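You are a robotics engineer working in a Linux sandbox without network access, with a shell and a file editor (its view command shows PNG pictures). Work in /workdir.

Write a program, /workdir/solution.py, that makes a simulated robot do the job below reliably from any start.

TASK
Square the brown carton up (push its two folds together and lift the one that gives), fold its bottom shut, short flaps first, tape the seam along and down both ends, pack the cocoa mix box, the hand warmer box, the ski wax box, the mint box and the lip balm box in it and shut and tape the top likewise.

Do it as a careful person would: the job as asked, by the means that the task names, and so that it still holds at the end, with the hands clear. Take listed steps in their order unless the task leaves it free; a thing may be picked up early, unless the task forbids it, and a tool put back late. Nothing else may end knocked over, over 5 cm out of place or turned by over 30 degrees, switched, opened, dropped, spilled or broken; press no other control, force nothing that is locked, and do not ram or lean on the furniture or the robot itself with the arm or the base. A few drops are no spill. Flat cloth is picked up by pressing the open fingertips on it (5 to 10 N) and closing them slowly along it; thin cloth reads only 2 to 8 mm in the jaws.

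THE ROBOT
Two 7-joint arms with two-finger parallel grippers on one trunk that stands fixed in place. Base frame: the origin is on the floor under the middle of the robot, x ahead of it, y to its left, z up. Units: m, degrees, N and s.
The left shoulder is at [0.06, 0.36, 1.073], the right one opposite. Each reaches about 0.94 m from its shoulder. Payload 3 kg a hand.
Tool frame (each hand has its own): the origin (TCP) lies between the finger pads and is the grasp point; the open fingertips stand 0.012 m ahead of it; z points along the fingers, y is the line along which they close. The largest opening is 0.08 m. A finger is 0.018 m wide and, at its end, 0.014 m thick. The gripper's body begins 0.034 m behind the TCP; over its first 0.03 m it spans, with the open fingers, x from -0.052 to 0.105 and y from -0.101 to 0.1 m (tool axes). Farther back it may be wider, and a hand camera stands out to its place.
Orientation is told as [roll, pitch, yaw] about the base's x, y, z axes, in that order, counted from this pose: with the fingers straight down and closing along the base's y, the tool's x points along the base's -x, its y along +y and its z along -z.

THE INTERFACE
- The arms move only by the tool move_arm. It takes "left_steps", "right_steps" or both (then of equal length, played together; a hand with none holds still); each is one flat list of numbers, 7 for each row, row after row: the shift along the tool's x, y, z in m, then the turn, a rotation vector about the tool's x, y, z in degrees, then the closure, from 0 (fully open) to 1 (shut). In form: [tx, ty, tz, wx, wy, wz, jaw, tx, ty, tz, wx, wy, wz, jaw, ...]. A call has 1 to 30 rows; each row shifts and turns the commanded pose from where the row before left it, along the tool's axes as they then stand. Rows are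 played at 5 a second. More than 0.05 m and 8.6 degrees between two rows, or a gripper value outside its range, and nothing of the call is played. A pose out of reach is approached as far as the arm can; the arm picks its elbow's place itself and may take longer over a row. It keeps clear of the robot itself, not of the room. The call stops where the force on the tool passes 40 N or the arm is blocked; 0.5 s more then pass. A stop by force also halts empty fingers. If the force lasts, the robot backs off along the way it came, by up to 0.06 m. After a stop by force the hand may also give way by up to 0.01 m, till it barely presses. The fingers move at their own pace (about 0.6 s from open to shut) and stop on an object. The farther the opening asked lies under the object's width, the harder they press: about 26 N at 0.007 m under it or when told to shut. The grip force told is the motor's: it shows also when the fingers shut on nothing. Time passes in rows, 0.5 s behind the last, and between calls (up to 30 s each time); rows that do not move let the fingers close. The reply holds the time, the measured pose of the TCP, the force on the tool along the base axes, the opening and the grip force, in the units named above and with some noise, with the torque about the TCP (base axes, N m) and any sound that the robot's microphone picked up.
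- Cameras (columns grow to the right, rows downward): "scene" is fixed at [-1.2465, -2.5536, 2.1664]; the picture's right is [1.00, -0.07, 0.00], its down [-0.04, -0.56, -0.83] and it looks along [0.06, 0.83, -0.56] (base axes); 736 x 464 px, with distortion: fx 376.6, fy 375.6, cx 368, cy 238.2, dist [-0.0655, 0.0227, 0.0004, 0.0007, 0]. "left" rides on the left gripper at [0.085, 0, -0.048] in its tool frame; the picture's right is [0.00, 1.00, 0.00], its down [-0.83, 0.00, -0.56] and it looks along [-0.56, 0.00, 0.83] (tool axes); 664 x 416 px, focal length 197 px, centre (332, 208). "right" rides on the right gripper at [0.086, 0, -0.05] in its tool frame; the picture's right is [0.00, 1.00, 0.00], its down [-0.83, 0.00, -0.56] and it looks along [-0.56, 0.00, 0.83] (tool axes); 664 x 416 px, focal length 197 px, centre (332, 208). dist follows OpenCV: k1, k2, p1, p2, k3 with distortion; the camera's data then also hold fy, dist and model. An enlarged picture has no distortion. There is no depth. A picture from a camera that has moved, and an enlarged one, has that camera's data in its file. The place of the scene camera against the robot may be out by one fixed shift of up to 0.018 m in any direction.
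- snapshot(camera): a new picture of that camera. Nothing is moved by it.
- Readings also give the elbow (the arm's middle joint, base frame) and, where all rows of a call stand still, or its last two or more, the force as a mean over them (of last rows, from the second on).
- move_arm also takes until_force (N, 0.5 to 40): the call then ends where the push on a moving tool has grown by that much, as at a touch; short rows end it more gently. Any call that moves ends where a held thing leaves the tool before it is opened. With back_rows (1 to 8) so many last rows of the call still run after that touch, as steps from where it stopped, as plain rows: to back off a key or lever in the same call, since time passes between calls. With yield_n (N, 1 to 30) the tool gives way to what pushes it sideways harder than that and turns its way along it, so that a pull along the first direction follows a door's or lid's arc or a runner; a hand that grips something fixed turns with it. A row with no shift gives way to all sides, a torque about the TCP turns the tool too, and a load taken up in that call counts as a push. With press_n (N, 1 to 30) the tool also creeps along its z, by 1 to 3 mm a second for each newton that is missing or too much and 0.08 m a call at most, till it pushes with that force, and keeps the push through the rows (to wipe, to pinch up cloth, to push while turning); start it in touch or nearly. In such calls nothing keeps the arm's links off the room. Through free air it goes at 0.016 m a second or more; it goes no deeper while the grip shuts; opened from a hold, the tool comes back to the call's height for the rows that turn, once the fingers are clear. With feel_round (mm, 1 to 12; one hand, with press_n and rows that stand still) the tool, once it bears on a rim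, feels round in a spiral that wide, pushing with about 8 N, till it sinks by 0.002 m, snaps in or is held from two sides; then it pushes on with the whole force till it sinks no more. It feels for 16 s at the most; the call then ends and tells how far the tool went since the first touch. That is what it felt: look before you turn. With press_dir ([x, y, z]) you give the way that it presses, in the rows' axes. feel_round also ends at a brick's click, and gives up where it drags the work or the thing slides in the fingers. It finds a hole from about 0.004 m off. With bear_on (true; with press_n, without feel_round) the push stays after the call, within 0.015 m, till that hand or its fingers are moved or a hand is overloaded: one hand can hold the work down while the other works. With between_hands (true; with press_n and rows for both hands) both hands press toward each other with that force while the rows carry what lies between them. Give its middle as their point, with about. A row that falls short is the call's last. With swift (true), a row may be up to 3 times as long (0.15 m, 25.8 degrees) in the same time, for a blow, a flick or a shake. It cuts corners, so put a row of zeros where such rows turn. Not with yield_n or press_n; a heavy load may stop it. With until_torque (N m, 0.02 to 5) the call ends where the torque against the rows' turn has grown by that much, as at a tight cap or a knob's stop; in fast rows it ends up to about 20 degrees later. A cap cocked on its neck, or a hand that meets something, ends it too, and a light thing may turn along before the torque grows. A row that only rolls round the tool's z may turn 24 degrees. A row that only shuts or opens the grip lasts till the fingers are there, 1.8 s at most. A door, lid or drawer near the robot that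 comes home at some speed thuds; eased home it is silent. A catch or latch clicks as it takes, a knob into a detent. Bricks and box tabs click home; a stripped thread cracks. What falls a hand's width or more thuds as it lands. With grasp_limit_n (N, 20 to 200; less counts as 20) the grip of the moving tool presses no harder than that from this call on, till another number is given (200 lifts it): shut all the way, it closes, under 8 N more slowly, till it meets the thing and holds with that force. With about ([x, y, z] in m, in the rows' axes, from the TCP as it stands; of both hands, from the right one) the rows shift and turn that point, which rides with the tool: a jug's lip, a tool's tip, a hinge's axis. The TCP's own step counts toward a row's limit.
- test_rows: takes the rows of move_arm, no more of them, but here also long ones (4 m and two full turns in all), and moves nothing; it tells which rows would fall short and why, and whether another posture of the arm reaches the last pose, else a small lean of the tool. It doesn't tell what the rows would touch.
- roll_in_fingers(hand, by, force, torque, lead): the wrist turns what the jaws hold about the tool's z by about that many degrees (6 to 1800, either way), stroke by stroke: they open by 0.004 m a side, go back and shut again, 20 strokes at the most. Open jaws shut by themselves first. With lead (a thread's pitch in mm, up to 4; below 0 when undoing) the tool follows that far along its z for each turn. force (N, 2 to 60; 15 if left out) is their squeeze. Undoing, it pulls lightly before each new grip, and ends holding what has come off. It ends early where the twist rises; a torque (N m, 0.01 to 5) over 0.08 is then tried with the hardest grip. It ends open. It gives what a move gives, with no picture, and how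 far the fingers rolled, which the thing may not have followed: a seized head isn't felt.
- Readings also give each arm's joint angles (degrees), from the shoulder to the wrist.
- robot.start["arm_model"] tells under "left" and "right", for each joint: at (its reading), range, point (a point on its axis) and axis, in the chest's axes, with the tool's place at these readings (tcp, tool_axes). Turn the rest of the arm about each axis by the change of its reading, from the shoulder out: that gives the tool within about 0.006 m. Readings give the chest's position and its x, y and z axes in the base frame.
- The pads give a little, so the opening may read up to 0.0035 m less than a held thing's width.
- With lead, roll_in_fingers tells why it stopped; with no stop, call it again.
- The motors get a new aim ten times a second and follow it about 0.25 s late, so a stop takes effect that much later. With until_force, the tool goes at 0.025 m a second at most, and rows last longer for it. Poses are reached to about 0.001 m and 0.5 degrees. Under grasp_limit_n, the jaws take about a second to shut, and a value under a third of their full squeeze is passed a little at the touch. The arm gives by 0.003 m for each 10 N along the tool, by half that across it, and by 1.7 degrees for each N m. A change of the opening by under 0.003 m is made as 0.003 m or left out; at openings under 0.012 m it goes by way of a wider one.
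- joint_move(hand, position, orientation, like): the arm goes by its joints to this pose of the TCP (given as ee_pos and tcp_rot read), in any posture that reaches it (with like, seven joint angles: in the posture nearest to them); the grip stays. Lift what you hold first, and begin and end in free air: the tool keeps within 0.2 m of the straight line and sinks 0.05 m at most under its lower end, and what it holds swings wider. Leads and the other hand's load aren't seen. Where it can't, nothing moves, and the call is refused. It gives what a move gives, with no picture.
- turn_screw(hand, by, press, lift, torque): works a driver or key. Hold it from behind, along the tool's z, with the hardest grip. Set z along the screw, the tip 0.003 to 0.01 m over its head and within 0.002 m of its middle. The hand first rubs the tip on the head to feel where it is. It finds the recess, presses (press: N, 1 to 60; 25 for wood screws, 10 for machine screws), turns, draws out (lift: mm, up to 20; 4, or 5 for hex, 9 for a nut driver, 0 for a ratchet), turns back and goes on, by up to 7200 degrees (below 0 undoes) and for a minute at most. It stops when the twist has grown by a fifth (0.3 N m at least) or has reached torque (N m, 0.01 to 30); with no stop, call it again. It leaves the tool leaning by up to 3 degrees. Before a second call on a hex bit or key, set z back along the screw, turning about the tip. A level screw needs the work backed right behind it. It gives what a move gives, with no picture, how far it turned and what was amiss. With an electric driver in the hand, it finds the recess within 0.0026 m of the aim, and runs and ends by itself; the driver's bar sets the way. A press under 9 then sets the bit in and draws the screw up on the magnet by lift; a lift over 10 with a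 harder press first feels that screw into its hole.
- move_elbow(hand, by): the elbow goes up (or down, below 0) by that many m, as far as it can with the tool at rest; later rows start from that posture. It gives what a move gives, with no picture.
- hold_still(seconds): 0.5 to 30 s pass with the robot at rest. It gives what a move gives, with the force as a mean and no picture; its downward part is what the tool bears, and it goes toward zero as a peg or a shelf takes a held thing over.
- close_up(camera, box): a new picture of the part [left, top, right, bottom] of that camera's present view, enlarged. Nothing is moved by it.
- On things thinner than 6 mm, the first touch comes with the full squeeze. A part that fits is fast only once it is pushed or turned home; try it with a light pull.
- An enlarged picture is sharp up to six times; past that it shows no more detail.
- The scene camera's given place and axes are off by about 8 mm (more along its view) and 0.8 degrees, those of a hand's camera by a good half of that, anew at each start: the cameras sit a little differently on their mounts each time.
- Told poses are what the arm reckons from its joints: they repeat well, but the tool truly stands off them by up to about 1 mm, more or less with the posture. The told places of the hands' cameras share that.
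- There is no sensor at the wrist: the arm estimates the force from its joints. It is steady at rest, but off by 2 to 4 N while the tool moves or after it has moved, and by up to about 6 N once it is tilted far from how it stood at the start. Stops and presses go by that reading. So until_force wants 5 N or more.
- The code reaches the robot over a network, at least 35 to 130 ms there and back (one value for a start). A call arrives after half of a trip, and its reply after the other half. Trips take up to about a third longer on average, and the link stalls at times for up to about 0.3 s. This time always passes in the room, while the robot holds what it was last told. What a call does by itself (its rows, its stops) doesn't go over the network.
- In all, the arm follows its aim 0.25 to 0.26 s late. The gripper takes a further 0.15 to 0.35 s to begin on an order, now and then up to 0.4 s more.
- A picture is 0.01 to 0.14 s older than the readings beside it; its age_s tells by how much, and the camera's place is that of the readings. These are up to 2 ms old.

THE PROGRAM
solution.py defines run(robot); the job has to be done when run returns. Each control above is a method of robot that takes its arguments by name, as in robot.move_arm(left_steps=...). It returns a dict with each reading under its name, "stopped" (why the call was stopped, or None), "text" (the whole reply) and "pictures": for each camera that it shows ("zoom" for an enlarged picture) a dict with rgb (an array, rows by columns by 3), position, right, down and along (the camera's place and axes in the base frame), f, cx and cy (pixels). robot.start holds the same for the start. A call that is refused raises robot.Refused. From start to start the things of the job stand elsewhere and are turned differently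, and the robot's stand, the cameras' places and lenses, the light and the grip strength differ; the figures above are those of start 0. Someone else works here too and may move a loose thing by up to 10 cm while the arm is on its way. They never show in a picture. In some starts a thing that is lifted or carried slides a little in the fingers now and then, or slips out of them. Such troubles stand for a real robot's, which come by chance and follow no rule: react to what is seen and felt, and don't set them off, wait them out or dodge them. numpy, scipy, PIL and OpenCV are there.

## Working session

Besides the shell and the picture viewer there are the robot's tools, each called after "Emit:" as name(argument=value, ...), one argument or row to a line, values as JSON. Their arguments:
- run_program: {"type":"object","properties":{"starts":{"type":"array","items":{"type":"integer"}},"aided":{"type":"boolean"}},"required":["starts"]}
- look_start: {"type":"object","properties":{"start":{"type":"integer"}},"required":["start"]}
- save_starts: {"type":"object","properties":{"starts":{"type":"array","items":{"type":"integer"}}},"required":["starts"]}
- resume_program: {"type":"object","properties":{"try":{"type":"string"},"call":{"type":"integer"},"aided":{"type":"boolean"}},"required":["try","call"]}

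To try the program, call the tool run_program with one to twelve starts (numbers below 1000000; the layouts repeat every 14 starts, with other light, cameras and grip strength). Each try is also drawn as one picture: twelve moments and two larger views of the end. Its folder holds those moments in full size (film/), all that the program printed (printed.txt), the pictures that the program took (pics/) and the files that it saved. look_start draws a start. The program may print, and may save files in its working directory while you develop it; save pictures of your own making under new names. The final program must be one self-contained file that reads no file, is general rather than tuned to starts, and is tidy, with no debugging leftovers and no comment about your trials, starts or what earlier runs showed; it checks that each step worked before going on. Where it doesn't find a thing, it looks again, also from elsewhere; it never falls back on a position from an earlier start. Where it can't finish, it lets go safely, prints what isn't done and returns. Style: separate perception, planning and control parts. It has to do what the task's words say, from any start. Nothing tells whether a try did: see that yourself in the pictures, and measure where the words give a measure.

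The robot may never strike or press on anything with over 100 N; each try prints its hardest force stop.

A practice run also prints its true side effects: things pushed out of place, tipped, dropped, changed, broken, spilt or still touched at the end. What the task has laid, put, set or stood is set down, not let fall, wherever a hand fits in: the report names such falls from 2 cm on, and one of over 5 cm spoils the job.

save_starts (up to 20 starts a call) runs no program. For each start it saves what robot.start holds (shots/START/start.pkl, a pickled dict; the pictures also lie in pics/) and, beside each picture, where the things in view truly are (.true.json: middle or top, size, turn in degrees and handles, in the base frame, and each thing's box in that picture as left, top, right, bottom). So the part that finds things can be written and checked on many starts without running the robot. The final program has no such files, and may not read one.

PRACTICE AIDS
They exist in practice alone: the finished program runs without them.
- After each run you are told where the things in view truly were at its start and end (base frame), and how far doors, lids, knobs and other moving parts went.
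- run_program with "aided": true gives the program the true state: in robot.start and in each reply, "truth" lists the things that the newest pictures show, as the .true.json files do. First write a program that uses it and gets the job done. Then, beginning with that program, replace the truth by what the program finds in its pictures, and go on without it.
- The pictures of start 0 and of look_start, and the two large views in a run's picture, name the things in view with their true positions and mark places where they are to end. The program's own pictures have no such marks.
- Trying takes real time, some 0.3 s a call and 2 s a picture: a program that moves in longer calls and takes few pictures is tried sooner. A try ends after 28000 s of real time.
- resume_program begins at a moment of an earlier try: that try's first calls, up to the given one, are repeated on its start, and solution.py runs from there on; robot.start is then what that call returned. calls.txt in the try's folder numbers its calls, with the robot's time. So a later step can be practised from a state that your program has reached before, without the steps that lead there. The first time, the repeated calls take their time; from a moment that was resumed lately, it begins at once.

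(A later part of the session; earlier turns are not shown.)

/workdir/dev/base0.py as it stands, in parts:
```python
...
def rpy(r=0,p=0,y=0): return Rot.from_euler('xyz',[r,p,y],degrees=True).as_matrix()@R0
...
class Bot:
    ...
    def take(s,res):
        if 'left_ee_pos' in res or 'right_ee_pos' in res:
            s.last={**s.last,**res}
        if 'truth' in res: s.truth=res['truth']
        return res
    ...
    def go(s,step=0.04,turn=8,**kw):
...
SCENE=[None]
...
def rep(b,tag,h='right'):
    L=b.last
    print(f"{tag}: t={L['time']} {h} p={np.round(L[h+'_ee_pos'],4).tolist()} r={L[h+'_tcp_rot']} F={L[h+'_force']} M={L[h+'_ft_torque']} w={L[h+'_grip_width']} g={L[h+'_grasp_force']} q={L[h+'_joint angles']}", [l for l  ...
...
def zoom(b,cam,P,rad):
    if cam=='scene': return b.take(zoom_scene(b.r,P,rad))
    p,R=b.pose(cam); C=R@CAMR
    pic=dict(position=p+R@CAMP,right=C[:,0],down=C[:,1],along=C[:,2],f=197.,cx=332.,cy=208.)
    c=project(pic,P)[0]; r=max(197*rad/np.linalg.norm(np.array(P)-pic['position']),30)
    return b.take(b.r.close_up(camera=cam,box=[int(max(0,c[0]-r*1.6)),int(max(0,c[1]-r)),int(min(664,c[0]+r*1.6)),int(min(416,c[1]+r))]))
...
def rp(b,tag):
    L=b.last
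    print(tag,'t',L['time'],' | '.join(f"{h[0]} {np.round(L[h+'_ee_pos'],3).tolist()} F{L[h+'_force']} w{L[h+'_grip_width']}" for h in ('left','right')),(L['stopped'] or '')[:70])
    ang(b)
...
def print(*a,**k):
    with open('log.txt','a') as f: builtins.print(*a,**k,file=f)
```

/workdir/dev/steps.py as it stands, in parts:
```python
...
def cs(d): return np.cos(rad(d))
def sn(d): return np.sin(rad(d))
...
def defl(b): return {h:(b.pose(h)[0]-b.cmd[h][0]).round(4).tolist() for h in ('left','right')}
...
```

```bash
cd /workdir; ls; ls runs | tail -30; cat dev/base0.py; cat dev/steps.py
```

```text
dev
pics
runs
shots
solution.py
start0
v
002_start1
003_start1
004_start3
005_start7
006_start5
007_start5
008_start5
009_start5
010_start5
011_start3
011_start5
012_start5
013_start5
014_start5
015_start5
016_start2
016_start3
016_start5
017_start5
018_start5
019_start5
020_start5
021_start5
import numpy as np, cv2, json
from scipy.spatial.transform import Rotation as Rot
R0=np.diag([-1.,1,-1])
def rpy(r=0,p=0,y=0): return Rot.from_euler('xyz',[r,p,y],degrees=True).as_matrix()@R0
def torpy(R): return Rot.from_matrix(R@R0).as_euler('xyz',degrees=True)
def unit(v): v=np.asarray(v,float); return v/np.linalg.norm(v)
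def frame(z,y):
    z=unit(z); y=np.asarray(y,float); y=unit(y-z*(y@z)); return np.column_stack([np.cross(y,z),y,z])
class Bot:
    def __init__(s,robot):
        s.r=robot; s.last=robot.start; s.jaw={'left':0.,'right':0.}
        s.truth=robot.start.get('truth'); s.cmd={h:s.pose(h) for h in s.jaw}
        for h in s.jaw: s.jaw[h]=1.0 if s.last[h+'_grasp_force']>5 else float(np.clip(1-s.last[h+'_grip_width']/0.08,0,1))
    def sync(s,*hs):
        for h in hs or s.jaw: s.cmd[h]=s.pose(h)
    def pose(s,h): return np.array(s.last[h+'_ee_pos']), rpy(*s.last[h+'_tcp_rot'])
    def take(s,res):
        if 'left_ee_pos' in res or 'right_ee_pos' in res:
            s.last={**s.last,**res}
        if 'truth' in res: s.truth=res['truth']
        return res
    def rows(s,h,ways,n):
        p,R=s.cmd[h]; out=[]
        for (q,Q,j),k in zip(ways,n):
            rv=Rot.from_matrix(R.T@Q).as_rotvec()
            p0,Ra=p,R
            for i in range(1,k+1):
                pn=p0+(q-p0)*i/k; Rn=Ra@Rot.from_rotvec(rv*i/k).as_matrix()
                out.append(list(R.T@(pn-p))+list(Rot.from_matrix(R.T@Rn).as_rotvec(degrees=True))+[j])
                p,R=pn,Rn
        return out
    def go(s,step=0.04,turn=8,**kw):
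        hs={h:kw.pop(h) for h in ('left','right') if h in kw}
        W={}
        for h,ws in hs.items():
            if not isinstance(ws,list): ws=[ws]
            p,R=s.cmd[h]; j=s.jaw[h]; L=[]
            for w in ws:
                if w[0] is not None: p=np.array(w[0],float)
                if len(w)>1 and w[1] is not None: R=w[1]
                if len(w)>2 and w[2] is not None: j=w[2]
                L.append((p,R,j))
            W[h]=L; s.jaw[h]=j
        m=len(next(iter(W.values()))); n=[1]*m
        for h,L in W.items():
            p,R=s.cmd[h]
            for i,(q,Q,j) in enumerate(L):
                n[i]=max(n[i],int(np.ceil(np.linalg.norm(q-p)/step)),int(np.ceil(np.degrees(Rot.from_matrix(R.T@Q).magnitude())/turn)))
                p,R=q,Q
        rows={h:s.rows(h,L,n) for h,L in W.items()}
        N=sum(n)
        for a in range(0,N,30):
            res=s.take(s.r.move_arm(**{h+'_steps':[float(x) for r in rr[a:a+30] for x in r] for h,rr in rows.items()},**kw))
            if res['stopped']: break
        for h,L in W.items():
            s.cmd[h]=L[-1][:2]
            if res['stopped'] or 'press_n' in kw: s.sync(h)
            elif np.linalg.norm(s.pose(h)[0]-L[-1][0])>0.02: print('SHORT',h,L[-1][0],s.pose(h)[0],[l for l in res['text'].split('\n') if not l.startswith(('left_','right_','chest','time'))]); s.sync(h)
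        return res
def save(name,pic):
    cv2.imwrite(name+'.png',np.asarray(pic['rgb'])[:,:,::-1])
    json.dump({k:(np.asarray(v).tolist()) for k,v in pic.items() if k!='rgb'},open(name+'.json','w'))
def project(pic,P):
    P=np.atleast_2d(np.asarray(P,float))-np.asarray(pic['position'])
    z=P@np.asarray(pic['along']); x=P@np.asarray(pic['right'])/z; y=P@np.asarray(pic['down'])/z
    if pic.get('dist') is not None:
        k1,k2,p1,p2,k3=pic['dist']; r=x*x+y*y; g=1+k1*r+k2*r*r+k3*r**3
        x,y=x*g+2*p1*x*y+p2*(r+2*x*x), y*g+p1*(r+2*y*y)+2*p2*x*y
    return np.column_stack([pic['cx']+pic['f']*x,pic['cy']+pic.get('fy',pic['f'])*y])
CAMP=np.array([0.0855,0,-0.049]); CAMR=np.column_stack([[0,1,0],[-0.827,0,-0.562],[-0.562,0,0.827]])
def campose(eye,target,right):
    a=unit(np.array(target,float)-eye); r=np.array(right,float); r=unit(r-a*(r@a)); C=np.column_stack([r,np.cross(a,r),a])
    R=Rot.from_matrix(C@CAMR.T).as_matrix(); return np.array(eye)-R@CAMP,R
def zoom_scene(robot,P,rad=0.35,pic=None):
    pic=pic or SCENE[0]
    c=project(pic,P)[0]; d=np.linalg.norm(np.array(P)-pic['position']); r=pic['f']*rad/d
    H,W=pic['rgb'].shape[:2]
    return robot.close_up(camera='scene',box=[int(max(0,c[0]-r*1.5)),int(max(0,c[1]-r)),int(min(W,c[0]+r*1.5)),int(min(H,c[1]+r))])
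SCENE=[None]
def T(b,name):
    for t in b.truth:
        if t['name']==name: return t
def rot(ax,deg): return Rot.from_rotvec(unit(ax)*np.radians(deg)).as_matrix()
def rep(b,tag,h='right'):
    L=b.last
    print(f"{tag}: t={L['time']} {h} p={np.round(L[h+'_ee_pos'],4).tolist()} r={L[h+'_tcp_rot']} F={L[h+'_force']} M={L[h+'_ft_torque']} w={L[h+'_grip_width']} g={L[h+'_grasp_force']} q={L[h+'_joint angles']}", [l for l in L['text'].split('\n') if not l.startswith(('left','right','chest','time'))])
def angles(b):
    print('   ',{t['name'].replace('brown carton ',''):t['now'] for t in b.truth if 'now' in t},[(t['name'],t['centre'],t['yaw'],t['tilt']) for t in b.truth if t['name'] in('brown carton','red tape gun')])
def zoom(b,cam,P,rad):
    if cam=='scene': return b.take(zoom_scene(b.r,P,rad))
    p,R=b.pose(cam); C=R@CAMR
    pic=dict(position=p+R@CAMP,right=C[:,0],down=C[:,1],along=C[:,2],f=197.,cx=332.,cy=208.)
    c=project(pic,P)[0]; r=max(197*rad/np.linalg.norm(np.array(P)-pic['position']),30)
    return b.take(b.r.close_up(camera=cam,box=[int(max(0,c[0]-r*1.6)),int(max(0,c[1]-r)),int(min(664,c[0]+r*1.6)),int(min(416,c[1]+r))]))
X,Y,Z=np.eye(3)
def flat_frame(b):
    t=T(b,'brown carton inside'); a=np.radians(t['yaw']); u=-np.array([np.cos(a),np.sin(a),0]); v=np.cross(u,Z)
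    C=np.array(t['top'])+0.0445*v; C[2]=0.74
    return C,u,v
def ang(b):
    s={t['name'].replace('brown carton ','').replace(' flap','').replace('bottom','b').replace('top','t'):t['now'] for t in b.truth if 'now' in t and abs(t['now'])>0.3}
    print('     ',dict(sorted(s.items())),[(t.get('centre',t.get('top')),t['yaw'],t.get('tilt')) for t in b.truth if t['name'] in('brown carton','brown carton inside')])
def rp(b,tag):
    L=b.last
    print(tag,'t',L['time'],' | '.join(f"{h[0]} {np.round(L[h+'_ee_pos'],3).tolist()} F{L[h+'_force']} w{L[h+'_grip_width']}" for h in ('left','right')),(L['stopped'] or '')[:70])
    ang(b)
import builtins
def print(*a,**k):
    with open('log.txt','a') as f: builtins.print(*a,**k,file=f)
rad=np.radians
def cs(d): return np.cos(rad(d))
def sn(d): return np.sin(rad(d))
def square(b,hold=60):
    C,u,v=flat_frame(b)
    def RL(t): return frame(-Z*cs(t)-u*sn(t),v)
    def RR(t): return frame(-Z*cs(t)+u*sn(t),v)
    pl=C+0.122*u+0.014*Z; pr=C-0.277*u+0.015*Z
    b.go(left=(pl+0.08*Z,RL(0),0.5),right=(pr+0.08*Z,RR(20),0.5))
    b.go(left=(pl,),right=(pr,),step=0.015); rp(b,'down')
    b.go(right=(pr+0.03*u,),until_force=8); rp(b,'pushed')
    l0,Rl=b.cmd['left']; r0,Rr=b.pose('right')
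    H=C+u*((l0-C)@u-0.009-0.225)+0.003*Z
    def folds(th,be): return H+0.222*(u*cs(be)+Z*sn(be)), H+0.151*(-u*cs(th-be)+Z*sn(th-be))
    fl,fr=folds(2,0); ol=Rl.T@(l0-fl); orr=Rr.T@(r0-fr)
    def hands(th,be,tl,tr,gap=0,sh=0):
        fl,fr=folds(th,be); d=unit(fl-fr)
        return (fl+gap*d+RL(tl)@ol+sh*u,RL(tl)),(fr+(0.003-gap)*d+RR(tr)@orr+sh*u,RR(tr))
    st=[np.array([2,0,0,20,0.,0])]
    def to(*a,n=4):
        a=np.array((a+(0,))[:6],float); w=[hands(*(st[0]+(a-st[0])*k/n)) for k in range(1,n+1)]; st[0]=a
        b.go(left=[x[0] for x in w],right=[x[1] for x in w],step=0.012); rp(b,str(a.tolist()))
    to(2,0,0,20,-0.005,n=2); to(15,0,0,20,-0.006);to(30,0,0,20,-0.006); to(50,0,0,15,-0.004)
    to(70,14,15,20,0); to(90,25,28,22,0); to(120,40,35,25,0); to(133,48,42,32,0)
    b.take(b.r.hold_still(seconds=hold))
    to(133,48,42,32,0,0.06)
    to(120,52,32,36,0,0.06); to(105,58,14,42,0,0.06); to(92,66,0,48,0,0.06); to(84,74,0,54,0,0.06)
    l,r=b.cmd['left'][0],b.cmd['right'][0]
    for k in range(1,4):
        b.go(right=(r-0.005*k*u,),step=0.002); rp(b,f'out {k}')
    b.go(left=(l+0.04*u,),right=(r-0.04*u+0.02*Z,),step=0.01); rp(b,'free')
    b.go(left=(l+0.08*u,),right=(r-0.07*u+0.12*Z,)); rp(b,'free')
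    return u,v
def lying(b):
    t=T(b,'brown carton inside'); a=rad(t['yaw']); u=-np.array([np.cos(a),np.sin(a),0]); v=np.cross(u,Z)
    C=np.array(t['top'])+0.0445*v; C[2]=0.74
    return C,u,v
def sq_poses(G,n,half,roll,al=20):
    """hands on both sides of G along n (n points to the left hand); roll 0: camera up"""
    out={}
    for h,s in (('left',1),('right',-1)):
        up=rot(n,roll)@Z; inn=-s*n
        z=inn*cs(al)-up*sn(al); x=up*cs(al)+inn*sn(al); R=np.column_stack([x,np.cross(z,x),z])
        out[h]=(G-inn*(half+0.012*cs(al)+0.009*sn(al)),R)
    return out
def defl(b): return {h:(b.pose(h)[0]-b.cmd[h][0]).round(4).tolist() for h in ('left','right')}
def grip_poses(G,B,half,roll,al=20):
    """B: columns (away, to the left hand, up) of the gripped walls"""
    n=B[:,1]; out={}
    for h,s in (('left',1),('right',-1)):
        up=rot(n,roll)@B[:,2]; inn=-s*n
        z=inn*cs(al)-up*sn(al); x=up*cs(al)+inn*sn(al); R=np.column_stack([x,np.cross(z,x),z])
        out[h]=(G-inn*(half+0.012*cs(al)+0.009*sn(al)),R)
    return out
def flip(b,c0,B0,g,roll0,c1,B1,lift,jaw=0.25,half=0.0765,pre=0.007,al=20,skew=0,fine=False):
    """c0,B0: middle and axes before; g: grip offset in B0; afterwards the middle is at c1, axes B1 turned by 90"""
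    n=B0[:,1]; hz=c0[2]-0.74
    def gp(h,sk=skew):
        Bs=rot(B0[:,0],-sk)@B0; foot=c0-hz*Z-n*hz*np.tan(rad(skew))
        G=foot+Bs@(g+[0,0,hz/cs(skew)])
        return {k:(p+s*h*n,R) for s,(k,(p,R)) in zip((1,-1),grip_poses(G,Bs,0,roll0,al).items())}
    P=gp(half+0.03)
    b.go(left=(P['left'][0]+0.04*Z+0.03*n,P['left'][1],jaw),right=(P['right'][0]+0.04*Z-0.03*n,P['right'][1],jaw)); rp(b,'pre')
    b.go(**P,step=0.02); rp(b,'beside'); rep(b,'','left'); rep(b,'','right')
    b.go(**gp(half+0.003),step=0.005); rp(b,'near')
    b.go(**gp(half-pre),step=0.002); rp(b,'squeezed'); print(defl(b))
    zoom(b,'scene',c0,0.3)
    if skew:
        b.go(**gp(half-pre,0),step=0.005,turn=3); rp(b,'squared'); print(defl(b))
        c0=c0-n*hz*np.tan(rad(skew))+Z*hz*(1/cs(skew)-1)
    w=[]; rv=Rot.from_matrix(B1@B0.T).as_rotvec()
    for k in range(0,11):
        c=c0+(c1-c0)*k/10; c[2]=0.74+lift
        B=Rot.from_rotvec(rv*k/10).as_matrix()@B0@rot(Y,9*k)
        w.append(grip_poses(c+B@g,B,half-pre,roll0,al))
    b.go(left=w[0]['left'],right=w[0]['right'],step=0.015); rp(b,'lifted'); print(defl(b))
    if fine:
        for x in w[1:]: b.go(**x,turn=5); zl,zr=b.pose('left')[1][:,2],b.pose('right')[1][:,2]; rp(b,f'turn {zl.round(3)} {zr.round(3)} {zl@zr:.3f}')
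    else: b.go(left=[x['left'] for x in w[1:]],right=[x['right'] for x in w[1:]],turn=5)
    rp(b,'turned'); rep(b,'','left'); rep(b,'','right'); print(defl(b))
    zoom(b,'scene',c0,0.3)
    G1=c1+B@g+0.001*Z
    b.go(**grip_poses(G1,B,half-pre,roll0,al),step=0.008); rp(b,'lowered')
    b.go(**grip_poses(G1,B,half+0.025,roll0,al),step=0.004); rp(b,'released')
    zoom(b,'scene',c0,0.3)
    b.go(**grip_poses(G1+0.05*Z,B,half+0.08,roll0,al))
def carton(b):
    """middle, axes (long, toward the front wall, toward the bottom) and fold angle, from the truth"""
    f=T(b,'brown carton'); return f
def walls(b):
    return {k:np.array(T(b,f'brown carton {k} wall')['centre']) for k in ('left','right','back') if T(b,f'brown carton {k} wall')}
```

```bash
cd /workdir; cat dev/kin.py; cat dev/tools.py dev/m.py dev/last.sh dev/show.sh; tail -40 solution.py
```

```text
import pickle,numpy as np,sys
sys.path.insert(0,'/workdir/dev')
from base0 import *
import builtins; print=builtins.print
np.set_printoptions(suppress=True,precision=3,linewidth=200)
M=pickle.load(open('/workdir/shots/0/start.pkl','rb'))['arm_model']; CH=np.array([0,0,1.073])
def rodr(a,t):
    K=np.array([[0,-a[2],a[1]],[a[2],0,-a[0]],[-a[1],a[0],0]]); return np.eye(3)+np.sin(t)*K+(1-np.cos(t))*K@K
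class Arm:
    def __init__(s,h):
        m=M[h]; s.at=np.array(m['at']); s.rng=np.array(m['range']); s.pt=np.array(m['point'])+CH
        s.ax=np.array([unit(a) for a in m['axis']]); s.tcp=np.array(m['tcp'])+CH; s.R=Rot.from_matrix(np.array(m['tool_axes']).T).as_matrix()
    def fk(s,q):
        R=np.eye(3); t=np.zeros(3); P=[];A=[]
        for i in range(7):
            P.append(R@s.pt[i]+t); A.append(R@s.ax[i])
            Q=rodr(s.ax[i],np.radians(q[i]-s.at[i])); t=t+R@(s.pt[i]-Q@s.pt[i]); R=R@Q
        return R@s.tcp+t,R@s.R,np.array(P),np.array(A)
    def ik(s,p,R,q,it=60):
        q=np.array(q,float); mid=s.rng.mean(1); half=(s.rng[:,1]-s.rng[:,0])/2
        for k in range(it):
            pp,RR,P,A=s.fk(q); e=np.r_[p-pp,0.3*Rot.from_matrix(R@RR.T).as_rotvec()]
            J=np.vstack([np.cross(A,pp-P).T,0.3*A.T]); Ji=J.T@np.linalg.inv(J@J.T+1e-4*np.eye(6))
            x=(q-mid)/half; g=-0.1*(x**7)-0.004*np.radians(q-s.at)*np.array([1,0,3,0,1,0,0])
            d=Ji@e+(np.eye(7)-np.linalg.pinv(J)@J)@g*(k<it-8); d*=min(1,0.3/np.abs(d).max())
            q=np.clip(q+np.degrees(d),s.rng[:,0],s.rng[:,1])
        pp,RR,P,A=s.fk(q)
        return q,np.linalg.norm(p-pp)+0.3*Rot.from_matrix(R@RR.T).magnitude(),P
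    def follow(s,ways,q=None,verbose=True,tags=None):
        q=s.at.copy() if q is None else q; p,R=s.fk(q)[:2]; out=[]
        for n,(p1,R1,*_) in enumerate(ways):
            rv=Rot.from_matrix(R.T@R1).as_rotvec(); k=int(max(np.linalg.norm(p1-p)/0.05,np.linalg.norm(rv)/0.25))+1
            for i in range(1,k+1): q,e,P=s.ik(p+(p1-p)*i/k,R@Rot.from_rotvec(rv*i/k).as_matrix(),q,12 if i<k else 40)
            p,R=np.array(p1),R1; mg=np.minimum(q-s.rng[:,0],s.rng[:,1]-q)
            out.append((q.copy(),e,mg.min(),P))
            if verbose: print(tags[n] if tags else n,'tcp',p,'q',q.round(0),'err %.3f'%e,'margin %.0f j%d'%(mg.min(),mg.argmin()+1),'wrist',P[4],'elbow',P[3])
        return out
L,Rt=Arm('left'),Arm('right')
import json,cv2,numpy as np,pickle,sys
sys.path.insert(0,'/workdir/dev')
from base0 import *
def load(f):
    f=f.replace('.png','')
    p=json.load(open(f+'.json')); p['rgb']=cv2.imread(f+'.png')[:,:,::-1].copy()
    for k in ('position','right','down','along'): p[k]=np.array(p[k])
    return p
def ortho(pic,o,ex,ey,xr,yr,res=0.0005,grid=0.01):
    xs=np.arange(xr[0],xr[1],res); ys=np.arange(yr[1],yr[0],-res)
    X,Y=np.meshgrid(xs,ys); P=np.array(o)+X[...,None]*np.array(ex)+Y[...,None]*np.array(ey)
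    uv=project(pic,P.reshape(-1,3)).reshape(*X.shape,2).astype(np.float32)
    im=cv2.remap(pic['rgb'],uv[...,0]-0.5,uv[...,1]-0.5,cv2.INTER_CUBIC)
    if grid:
        for gx in np.arange(np.ceil(xr[0]/grid),xr[1]/grid):
            for gy in np.arange(np.ceil(yr[0]/grid),yr[1]/grid):
                c=(int(round((gx*grid-xr[0])/res)),int(round((yr[1]-gy*grid)/res)))
                big=gx%5==0 and gy%5==0
                cv2.circle(im,c,2 if big else 1,(0,255,255) if not big else (0,0,255),-1)
                if big: cv2.putText(im,f'{gx*grid*1000:.0f},{gy*grid*1000:.0f}',(c[0]+3,c[1]-3),0,0.35,(0,0,255),1)
    return im
def wr(f,im): cv2.imwrite(f,np.ascontiguousarray(im[:,:,::-1]))
import sys,cv2,numpy as np,os
# montage: m.py out cols [scale] files...   (hand pictures are turned by 180 if name ends with @)
out=sys.argv[1]; cols=int(sys.argv[2]); sc=float(sys.argv[3]); ims=[]
for f in sys.argv[4:]:
    fl=f.endswith('@'); f=f.rstrip('@')
    im=cv2.imread(f)
    if im is None: continue
    if fl: im=im[::-1,::-1].copy()
    im=cv2.resize(im,None,fx=sc,fy=sc,interpolation=cv2.INTER_AREA if sc<1 else cv2.INTER_CUBIC)
    cv2.putText(im,os.path.basename(f)[:-4],(3,14),0,0.5,(0,0,0),3); cv2.putText(im,os.path.basename(f)[:-4],(3,14),0,0.5,(0,255,255),1); ims.append(im)
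h=max(i.shape[0] for i in ims); w=max(i.shape[1] for i in ims)
rows=(len(ims)+cols-1)//cols
M=np.zeros((rows*h,cols*w,3),np.uint8)
for k,i in enumerate(ims): M[k//cols*h:k//cols*h+i.shape[0],k%cols*w:k%cols*w+i.shape[1]]=i
cv2.imwrite(out,M); print(M.shape)
#!/bin/bash
# newest run folder
ls -d /workdir/runs/*/ | sort -V | tail -${1:-1} | head -1
#!/bin/bash
cd /workdir; P=$(dev/last.sh); echo $P; cat $P/log.txt $P/printed.txt | cut -c1-${W:-260}
python3 dev/m.py v/a.png ${1:-3} ${2:-0.7} $(ls $P/pics/*.png | grep -v 000_ | sort )
        G=foot+Bs@(g+[0,0,hz/cs(skew)])
        return {k:(p+s*h*n,R) for s,(k,(p,R)) in zip((1,-1),grip_poses(G,Bs,0,roll0,al).items())}
    P=gp(half+0.03)
    b.go(left=(P['left'][0]+0.04*Z+0.03*n,P['left'][1],jaw),right=(P['right'][0]+0.04*Z-0.03*n,P['right'][1],jaw)); rp(b,'pre')
    b.go(**P,step=0.02); rp(b,'beside'); rep(b,'','left'); rep(b,'','right')
    b.go(**gp(half+0.003),step=0.005); rp(b,'near')
    b.go(**gp(half-pre),step=0.002); rp(b,'squeezed'); print(defl(b))
    zoom(b,'scene',c0,0.3)
    if skew:
        b.go(**gp(half-pre,0),step=0.005,turn=3); rp(b,'squared'); print(defl(b))
        c0=c0-n*hz*np.tan(rad(skew))+Z*hz*(1/cs(skew)-1)
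    w=[]; rv=Rot.from_matrix(B1@B0.T).as_rotvec()
    for k in range(0,11):
        c=c0+(c1-c0)*k/10; c[2]=0.74+lift
        B=Rot.from_rotvec(rv*k/10).as_matrix()@B0@rot(Y,9*k)
        w.append(grip_poses(c+B@g,B,half-pre,roll0,al))
    b.go(left=w[0]['left'],right=w[0]['right'],step=0.015); rp(b,'lifted'); print(defl(b))
    if fine:
        for x in w[1:]: b.go(**x,turn=5); zl,zr=b.pose('left')[1][:,2],b.pose('right')[1][:,2]; rp(b,f'turn {zl.round(3)} {zr.round(3)} {zl@zr:.3f}')
    else: b.go(left=[x['left'] for x in w[1:]],right=[x['right'] for x in w[1:]],turn=5)
    rp(b,'turned'); rep(b,'','left'); rep(b,'','right'); print(defl(b))
    zoom(b,'scene',c0,0.3)
    G1=c1+B@g+0.001*Z
    b.go(**grip_poses(G1,B,half-pre,roll0,al),step=0.008); rp(b,'lowered')
    b.go(**grip_poses(G1,B,half+0.025,roll0,al),step=0.004); rp(b,'released')
    zoom(b,'scene',c0,0.3)
    b.go(**grip_poses(G1+0.05*Z,B,half+0.08,roll0,al))
def carton(b):
    """middle, axes (long, toward the front wall, toward the bottom) and fold angle, from the truth"""
    f=T(b,'brown carton'); return f
def walls(b):
    return {k:np.array(T(b,f'brown carton {k} wall')['centre']) for k in ('left','right','back') if T(b,f'brown carton {k} wall')}
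def run(robot):
    b=Bot(robot); SCENE[0]=robot.snapshot(camera='scene')['pictures']['scene']
    zoom(b,'scene',[0.7,-0.1,0.85],0.3); W=walls(b); th=T(b,'brown carton left wall')['now']
    v=rot(Z,1)@X; u=np.cross(Z,v)
    c0=W['left']-0.11*(Z*sn(th)+u*cs(th))
    B0=np.column_stack([v,u,Z])
    flip(b,c0,B0,np.array([0,0,0.055]),-85,np.array([0.67,-0.06,0.74+0.1265]),rot(Z,0),0.18,skew=90-th,fine=True,al=5)
    zoom(b,'scene',c0,0.3); rp(b,'end')
```

```bash
cd /workdir; cat runs/021_start5/calls.txt | tail -8; cut -c1-300 runs/021_start5/log.txt | tail -30; ls runs/021_start5 runs/021_start5/pics; cat shots/5/pics/*scene.true.json | head -120
```

```text
40 67.3 s move_arm
41 68.3 s move_arm
42 68.3 s close_up
43 70.3 s move_arm
44 72.6 s move_arm
45 72.7 s close_up
46 73.6 s move_arm
47 73.7 s close_up
      {'back wall': 90.1, 'left wall': 89.9, 'right wall': 89.9} [([0.722, -0.079, 0.916], -177.0, 90), ([0.678, -0.155, 0.923], -177.0, None)]
turn [ 0.096 -0.995 -0.035] [ 0.074  0.996 -0.039] -0.983 t 60.7 l [0.733, -0.053, 0.971] F[-4.5, 12.6, -0.8] w0.06 | r [0.735, -0.235, 0.972] F[0.8, -15.9, -0.2] w0.06 
      {'back wall': 90.0, 'left wall': 90.0, 'right wall': 90.0} [([0.716, -0.068, 0.916], -179.0, 90), ([0.673, -0.145, 0.93], -179.0, None)]
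turn [ 0.088 -0.995 -0.046] [ 0.069  0.996 -0.052] -0.983 t 61.6 l [0.736, -0.042, 0.967] F[-3.3, 12.9, -0.5] w0.06 | r [0.737, -0.224, 0.968] F[1.0, -16.9, -1.7] w0.06 
      {'back wall': 90.2, 'left wall': 89.8, 'right wall': 89.8} [([0.71, -0.057, 0.916], -179.0, 90), ([0.67, -0.134, 0.937], -179.0, None)]
turn [ 0.081 -0.995 -0.059] [ 0.058  0.996 -0.063] -0.983 t 62.6 l [0.738, -0.032, 0.962] F[-4.0, 12.5, -1.5] w0.06 | r [0.738, -0.214, 0.964] F[1.7, -15.8, 0.0] w0.06 
      {'back wall': 90.2, 'left wall': 89.8, 'right wall': 89.8} [([0.703, -0.047, 0.916], -179.0, 89), ([0.668, -0.123, 0.943], -179.0, None)]
turn [ 0.063 -0.995 -0.073] [ 0.056  0.996 -0.072] -0.982 t 63.5 l [0.739, -0.021, 0.958] F[-3.5, 12.9, -0.9] w0.06 | r [0.74, -0.203, 0.958] F[2.2, -15.8, -1.9] w0.06 
      {'back wall': 90.0, 'left wall': 90.0, 'right wall': 90.0} [([0.698, -0.036, 0.917], -180.0, 90), ([0.667, -0.113, 0.949], -180.0, None)]
turn [ 0.051 -0.996 -0.079] [ 0.046  0.996 -0.083] -0.982 t 64.5 l [0.739, -0.011, 0.951] F[-2.6, 12.9, -0.2] w0.06 | r [0.739, -0.193, 0.953] F[0.8, -16.2, -1.8] w0.06 
      {'back wall': 90.1, 'left wall': 89.9, 'right wall': 89.9} [([0.693, -0.026, 0.918], -180.0, 89), ([0.666, -0.102, 0.954], -180.0, None)]
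turn [ 0.04  -0.996 -0.08 ] [ 0.032  0.995 -0.09 ] -0.983 t 65.4 l [0.738, 0.0, 0.944] F[-5.2, 11.4, -0.5] w0.06 | r [0.738, -0.182, 0.944] F[1.4, -14.8, -1.2] w0.06 
      {'back wall': 90.2, 'left wall': 89.8, 'right wall': 89.8} [([0.686, -0.015, 0.918], -180.0, 90), ([0.666, -0.092, 0.958], -180.0, None)]
turn [ 0.022 -0.996 -0.088] [ 0.019  0.996 -0.087] -0.984 t 66.4 l [0.735, 0.01, 0.936] F[-2.9, 12.9, 0.7] w0.06 | r [0.736, -0.172, 0.936] F[1.3, -14.4, -2.0] w0.06 
      {'back wall': 90.2, 'left wall': 89.8, 'right wall': 89.8} [([0.681, -0.004, 0.918], -180.0, 90), ([0.667, -0.081, 0.961], -180.0, None)]
turn [ 0.005 -0.996 -0.093] [ 0.01   0.996 -0.093] -0.983 t 67.3 l [0.732, 0.021, 0.928] F[-2.7, 12.0, 0.9] w0.06 | r [0.732, -0.161, 0.928] F[0.8, -15.9, -1.9] w0.06 
      {'back wall': 89.8, 'left wall': 90.2, 'right wall': 90.2} [([0.675, 0.007, 0.918], 180.0, 90), ([0.668, -0.07, 0.963], 180.0, None)]
turn [-0.004 -0.996 -0.086] [-0.006  0.996 -0.09 ] -0.984 t 68.3 l [0.727, 0.031, 0.919] F[-1.8, 14.0, 0.4] w0.06 | r [0.727, -0.151, 0.919] F[1.3, -16.7, -0.9] w0.06 
      {'back wall': 89.9, 'left wall': 90.1, 'right wall': 90.1} [([0.669, 0.017, 0.919], 180.0, 90), ([0.669, -0.06, 0.964], 180.0, None)]
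turned t 68.3 l [0.727, 0.031, 0.919] F[-1.8, 14.0, 0.4] w0.06 | r [0.727, -0.151, 0.919] F[1.3, -16.7, -0.9] w0.06 
      {'back wall': 89.9, 'left wall': 90.1, 'right wall': 90.1} [([0.669, 0.017, 0.919], 180.0, 90), ([0.669, -0.06, 0.964], 180.0, None)]
: t=68.3 left p=[0.7268, 0.0314, 0.9186] r=[46.6, 82.8, 136.6] F=[-1.8, 14.0, 0.4] M=[0.09, -0.17, 0.17] w=0.06 g=0.0 q=[-17.5, 58.0, 40.8, 87.5, 67.2, 57.3, 52.3] []
: t=68.3 right p=[0.7268, -0.1506, 0.9194] r=[-44.3, 82.8, -134.2] F=[1.3, -16.7, -0.9] M=[0.21, 0.12, 0.19] w=0.06 g=0.1 q=[-19.2, 50.3, 26.4, 91.0, 71.1, 72.9, 49.9] []
{'left': [0.0018, 0.0092, -0.0014], 'right': [0.0018, -0.0084, -0.0006]}
lowered t 70.3 l [0.728, 0.032, 0.867] F[-4.1, 13.1, 1.2] w0.06 | r [0.727, -0.15, 0.867] F[1.8, -16.6, -0.7] w0.06 
      {'back wall': 90.0, 'left wall': 90.0, 'right wall': 90.0} [([0.67, 0.017, 0.867], 180.0, 90)]
released t 72.6 l [0.725, 0.054, 0.868] F[-4.8, -2.1, 0.1] w0.06 | r [0.726, -0.174, 0.868] F[2.2, -1.5, -0.3] w0.06 
      {'back wall': 89.7, 'left wall': 90.3, 'right wall': 90.3} [([0.668, 0.017, 0.866], 180.0, 90)]
end t 73.6 l [0.725, 0.108, 0.918] F[-3.0, -1.6, -0.7] w0.06 | r [0.726, -0.228, 0.918] F[1.8, -0.4, -1.5] w0.06 
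      {'back wall': 89.7, 'left wall': 90.3, 'right wall': 90.3} [([0.668, 0.017, 0.866], 180.0, 90)]
runs/021_start5:
calls.txt
film
film.png
log.txt
pics
printed.txt
solution.py

runs/021_start5/pics:
031_scene.json
031_scene.png
032_zoom.json
032_zoom.png
038_zoom.json
038_zoom.png
054_zoom.json
054_zoom.png
057_zoom.json
057_zoom.png
060_zoom.json
060_zoom.png
{"time_s": 0.0, "things": [{"name": "brown carton", "centre": [0.722, -0.046, 0.742], "size": [0.22, 0.101, 0.004], "yaw": -89.0, "tilt": 0, "foot_top_z": [0.74, 0.743]}, {"name": "cocoa mix box", "centre": [0.803, 0.141, 0.758], "size": [0.105, 0.052, 0.036], "yaw": 126.0, "tilt": 0, "foot_top_z": [0.74, 0.776], "box": [585, 186, 602, 196]}, {"name": "brown carton inside", "top": [0.678, -0.047, 0.818], "size": [0.208, 0.138], "yaw": -89.0}, {"name": "hand warmer box", "centre": [0.748, 0.326, 0.758], "size": [0.1, 0.052, 0.036], "yaw": 120.0, "tilt": 0, "foot_top_z": [0.74, 0.776], "box": [570, 175, 585, 185]}, {"name": "ski wax box", "centre": [0.673, 0.176, 0.754], "size": [0.095, 0.045, 0.028], "yaw": -122.0, "tilt": 0, "foot_top_z": [0.74, 0.768], "box": [571, 185, 580, 193]}, {"name": "mint box", "centre": [0.762, -0.386, 0.752], "size": [0.08, 0.046, 0.024], "yaw": -169.0, "tilt": 0, "foot_top_z": [0.74, 0.764], "box": [612, 222, 627, 230]}, {"name": "lip balm box", "centre": [0.857, -0.359, 0.751], "size": [0.075, 0.04, 0.022], "yaw": 71.0, "tilt": 0, "foot_top_z": [0.74, 0.762], "box": [627, 219, 635, 228]}, {"name": "brown carton back bottom flap", "centre": [0.637, -0.198, 0.751], "handles": [[0.608, -0.234, 0.751]], "moves": "turns", "axis": [0.02, -1.0, 0.0], "pivot": [0.675, -0.197, 0.751], "now": 0.0, "shut_open": [90.0, 0.0], "box": [579, 205, 602, 220]}, {"name": "brown carton back wall", "centre":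 [0.725, -0.196, 0.751], "moves": "turns", "axis": [-1.0, -0.02, 0.0], "pivot": [0.728, -0.306, 0.749], "now": 178.0, "shut_open": [90.0, 0.0], "box": [588, 205, 616, 220]}, {"name": "brown carton back top flap", "centre": [0.814, -0.194, 0.751], "handles": [[0.844, -0.194, 0.751]], "moves": "turns", "axis": [-0.02, 1.0, 0.0], "pivot": [0.776, -0.195, 0.751], "now": 0.0, "shut_open": [90.0, 0.0], "box": [602, 205, 626, 220]}, {"name": "brown carton front bottom flap", "centre": [0.634, -0.048, 0.742], "handles": [[0.603, -0.013, 0.742]], "moves": "turns", "axis": [-0.02, 1.0, 0.0], "pivot": [0.672, -0.047, 0.742], "now": 0.0, "shut_open": [90.0, 0.0]}, {"name": "brown carton left bottom flap", "centre": [0.637, -0.013, 0.748], "handles": [[0.608, -0.038, 0.749]], "moves": "turns", "axis": [0.02, -1.0, 0.03], "pivot": [0.675, -0.012, 0.748], "now": 0.0, "shut_open": [90.0, 0.0], "box": [571, 196, 588, 206]}, {"name": "brown carton left wall", "centre": [0.722, -0.011, 0.748], "moves": "turns", "axis": [-1.0, -0.02, 0.0], "pivot": [0.723, -0.086, 0.749], "now": 2.0, "shut_open": [90.0, 0.0], "box": [581, 196, 601, 205]}, {"name": "brown carton left top flap", "centre": [0.807, -0.01, 0.748], "handles": [[0.836, -0.009, 0.748]], "moves": "turns", "axis": [-0.02, 1.0, -0.03], "pivot": [0.768, -0.01, 0.748], "now": 0.0, "shut_open": [90.0, 0.0], "box": [593, 196, 611, 205]}, {"name": "brown carton front top flap", "centre": [0.811, -0.045, 0.742], "handles": [[0.841, -0.044, 0.742]], "moves": "turns", "axis": [0.02, -1.0, 0.0], "pivot": [0.773, -0.045, 0.742], "now": 0.0, "shut_open": [90.0, 0.0]}, {"name": "red tape gun", "centre": [0.712, -0.542, 0.769], "size": [0.307, 0.125, 0.058], "yaw": 4.0, "tilt": 0, "foot_top_z": [0.74, 0.798], "handles": [[0.62, -0.566, 0.769]], "box":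 [602, 227, 652, 243]}]}
```

View /workdir/start0/pics/000_scene.png

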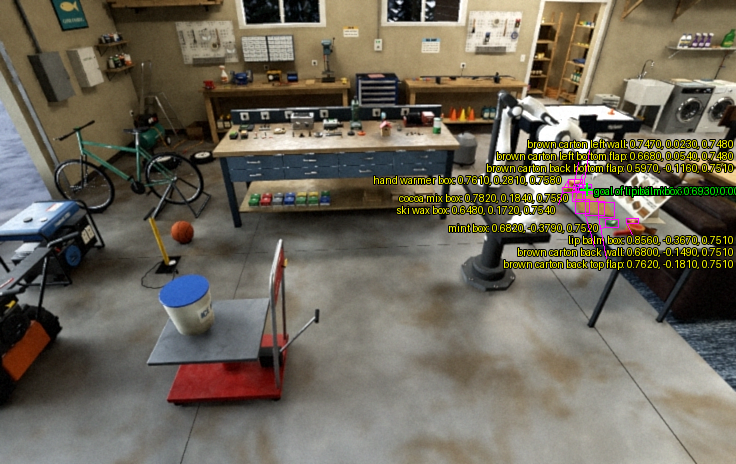

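```bash
cd /workdir; cat dev/base0.py dev/steps.py - > solution.py <<'E'
def run(robot):
    b=Bot(robot); SCENE[0]=robot.snapshot(camera='scene')['pictures']['scene']
    c=np.array([0.669,-0.06,0.866]); a=X; n=Y
    zoom(b,'scene',c,0.25)
    for t in b.truth:
        if 'carton' in t['name']: print({k:v for k,v in t.items() if k not in('box','moves','shut_open')})
    b.go(left=([0.55,0.3,1.1],rpy(0,0,0),0.),right=([0.6,-0.28,1.12],rpy(0,0,45),1.))
    R=rpy(0,0,90)
    H=c-0.1115*a+0.047*Z+0.028*n
    def tip(s,h): # leading bottom corner at s inside, h above the hinge
        return H+(s-0.014)*a+(h+0.012)*Z
    b.go(right=[(tip(-0.02,0.13),R),(tip(-0.02,0.05),R)]); rp(b,'pre'); rep(b,'')
    for th in (0,15,30,45,60,75):
        r=0.05
        b.go(right=(tip(r*sn(th)-0.002*cs(th),r*cs(th)+0.002*sn(th)),),step=0.005); rp(b,f'th {th}')
    zoom(b,'scene',c,0.25)
    b.go(right=(tip(0.048,0.002),),step=0.005); rp(b,'90')
    b.go(right=(tip(0.048,0.08),),step=0.01); rp(b,'up')
    b.take(robot.hold_still(seconds=3)); rp(b,'rest')
    zoom(b,'scene',c,0.25)
    for h in (0.0,-0.01,-0.02,-0.03):
        b.go(right=(tip(0.048,h),),step=0.005); rp(b,f'h {h}'); print(defl(b))
    zoom(b,'scene',c,0.25)
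    b.go(right=(tip(0.048,0.08),),step=0.01); rp(b,'up')
    b.take(robot.hold_still(seconds=3)); rp(b,'rest')
    zoom(b,'scene',c,0.25)
E
```

```text
(no output)
```

Emit:
resume_program(
  try="021_start5",
  call=47,
  aided=true,
)

```text
start 5: the program ran to its end; ended at 110 s after 23 calls; force stops 3, the hardest at 48 N; side effects: none; picture: runs/022_start5/film.png
truly, at the start (base frame, m): brown carton middle [0.722, -0.046, 0.742], turned -89.0 degrees; cocoa mix box middle [0.803, 0.141, 0.758], turned 126.0 degrees; brown carton inside top [0.678, -0.047, 0.818], turned -89.0 degrees; hand warmer box middle [0.748, 0.326, 0.758], turned 120.0 degrees; ski wax box middle [0.673, 0.176, 0.754], turned -122.0 degrees; mint box middle [0.762, -0.386, 0.752], turned -169.0 degrees; lip balm box middle [0.857, -0.359, 0.751], turned 71.0 degrees; brown carton back bottom flap middle [0.637, -0.198, 0.751], turned to 0.0 degrees (shut 90.0, open 0.0); brown carton back wall middle [0.725, -0.196, 0.751], turned to 178.0 degrees (shut 90.0, open 0.0); brown carton back top flap middle [0.814, -0.194, 0.751], turned to 0.0 degrees (shut 90.0, open 0.0); brown carton front bottom flap middle [0.634, -0.048, 0.742], turned to 0.0 degrees (shut 90.0, open 0.0); brown carton left bottom flap middle [0.637, -0.013, 0.748], turned to 0.0 degrees (shut 90.0, open 0.0); brown carton left wall middle [0.722, -0.011, 0.748], turned to 2.0 degrees (shut 90.0, open 0.0); brown carton left top flap middle [0.807, -0.01, 0.748], turned to 0.0 degrees (shut 90.0, open 0.0); brown carton front top flap middle [0.811, -0.045, 0.742], turned to 0.0 degrees (shut 90.0, open 0.0); red tape gun middle [0.712, -0.542, 0.769], turned 4.0 degrees
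truly, at the end (base frame, m): brown carton middle [0.741, 0.017, 0.866], turned 178.0 degrees; cocoa mix box middle [0.803, 0.141, 0.758], turned 126.0 degrees; brown carton inside top [0.738, -0.06, 0.911], turned 178.0 degrees; hand warmer box middle [0.748, 0.326, 0.758], turned 120.0 degrees; ski wax box middle [0.673, 0.176, 0.754], turned -122.0 degrees; mint box middle [0.762, -0.386, 0.752], turned -169.0 degrees; lip balm box middle [0.857, -0.359, 0.751], turned 71.0 degrees; brown carton right bottom flap middle [0.632, -0.056, 0.949], turned to 20.2 degrees (shut 90.0, open 0.0); brown carton right wall middle [0.619, -0.055, 0.866], turned to 84.7 degrees (shut 90.0, open 0.0); brown carton front bottom flap middle [0.741, 0.017, 0.955], turned to 0.0 degrees (shut 90.0, open 0.0); brown carton back bottom flap middle [0.721, -0.136, 0.955], turned to -1.2 degrees (shut 90.0, open 0.0); brown carton back wall middle [0.721, -0.136, 0.866], turned to 95.3 degrees (shut 90.0, open 0.0); brown carton right top flap middle [0.619, -0.054, 0.782], turned to 0.0 degrees (shut 90.0, open 0.0); brown carton left bottom flap middle [0.843, -0.065, 0.951], turned to -0.1 degrees (shut 90.0, open 0.0); brown carton front top flap middle [0.741, 0.016, 0.778], turned to 0.6 degrees (shut 90.0, open 0.0); brown carton back top flap middle [0.721, -0.135, 0.778], turned to 1.4 degrees (shut 90.0, open 0.0)
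truly, parts that move: brown carton back bottom flap turns from 90 (shut) to 0 (open) degrees: 0 at the start, -1.5 to 0 on the way, -1.2 at the end; brown carton back wall turns from 90 (shut) to 0 (open) degrees: 178 at the start, 89.7 to 178 on the way, 95.3 at the end; brown carton back top flap turns from 90 (shut) to 0 (open) degrees: 0 at the start, -3 to 1.4 on the way, 1.4 at the end; brown carton front bottom flap turns from 90 (shut) to 0 (open) degrees: 0 at the start, 0 to 0 on the way, 0 at the end; brown carton left bottom flap turns from 90 (shut) to 0 (open) degrees: 0 at the start, -0.1 to 0 on the way, -0.1 at the end; brown carton left wall turns from 90 (shut) to 0 (open) degrees: 2 at the start, 2 to 90.3 on the way, 87.8 at the end; brown carton left top flap turns from 90 (shut) to 0 (open) degrees: 0 at the start, 0 to 0 on the way, 0 at the end; brown carton front top flap turns from 90 (shut) to 0 (open) degrees: 0 at the start, 0 to 4.6 on the way, 0.6 at the end
```

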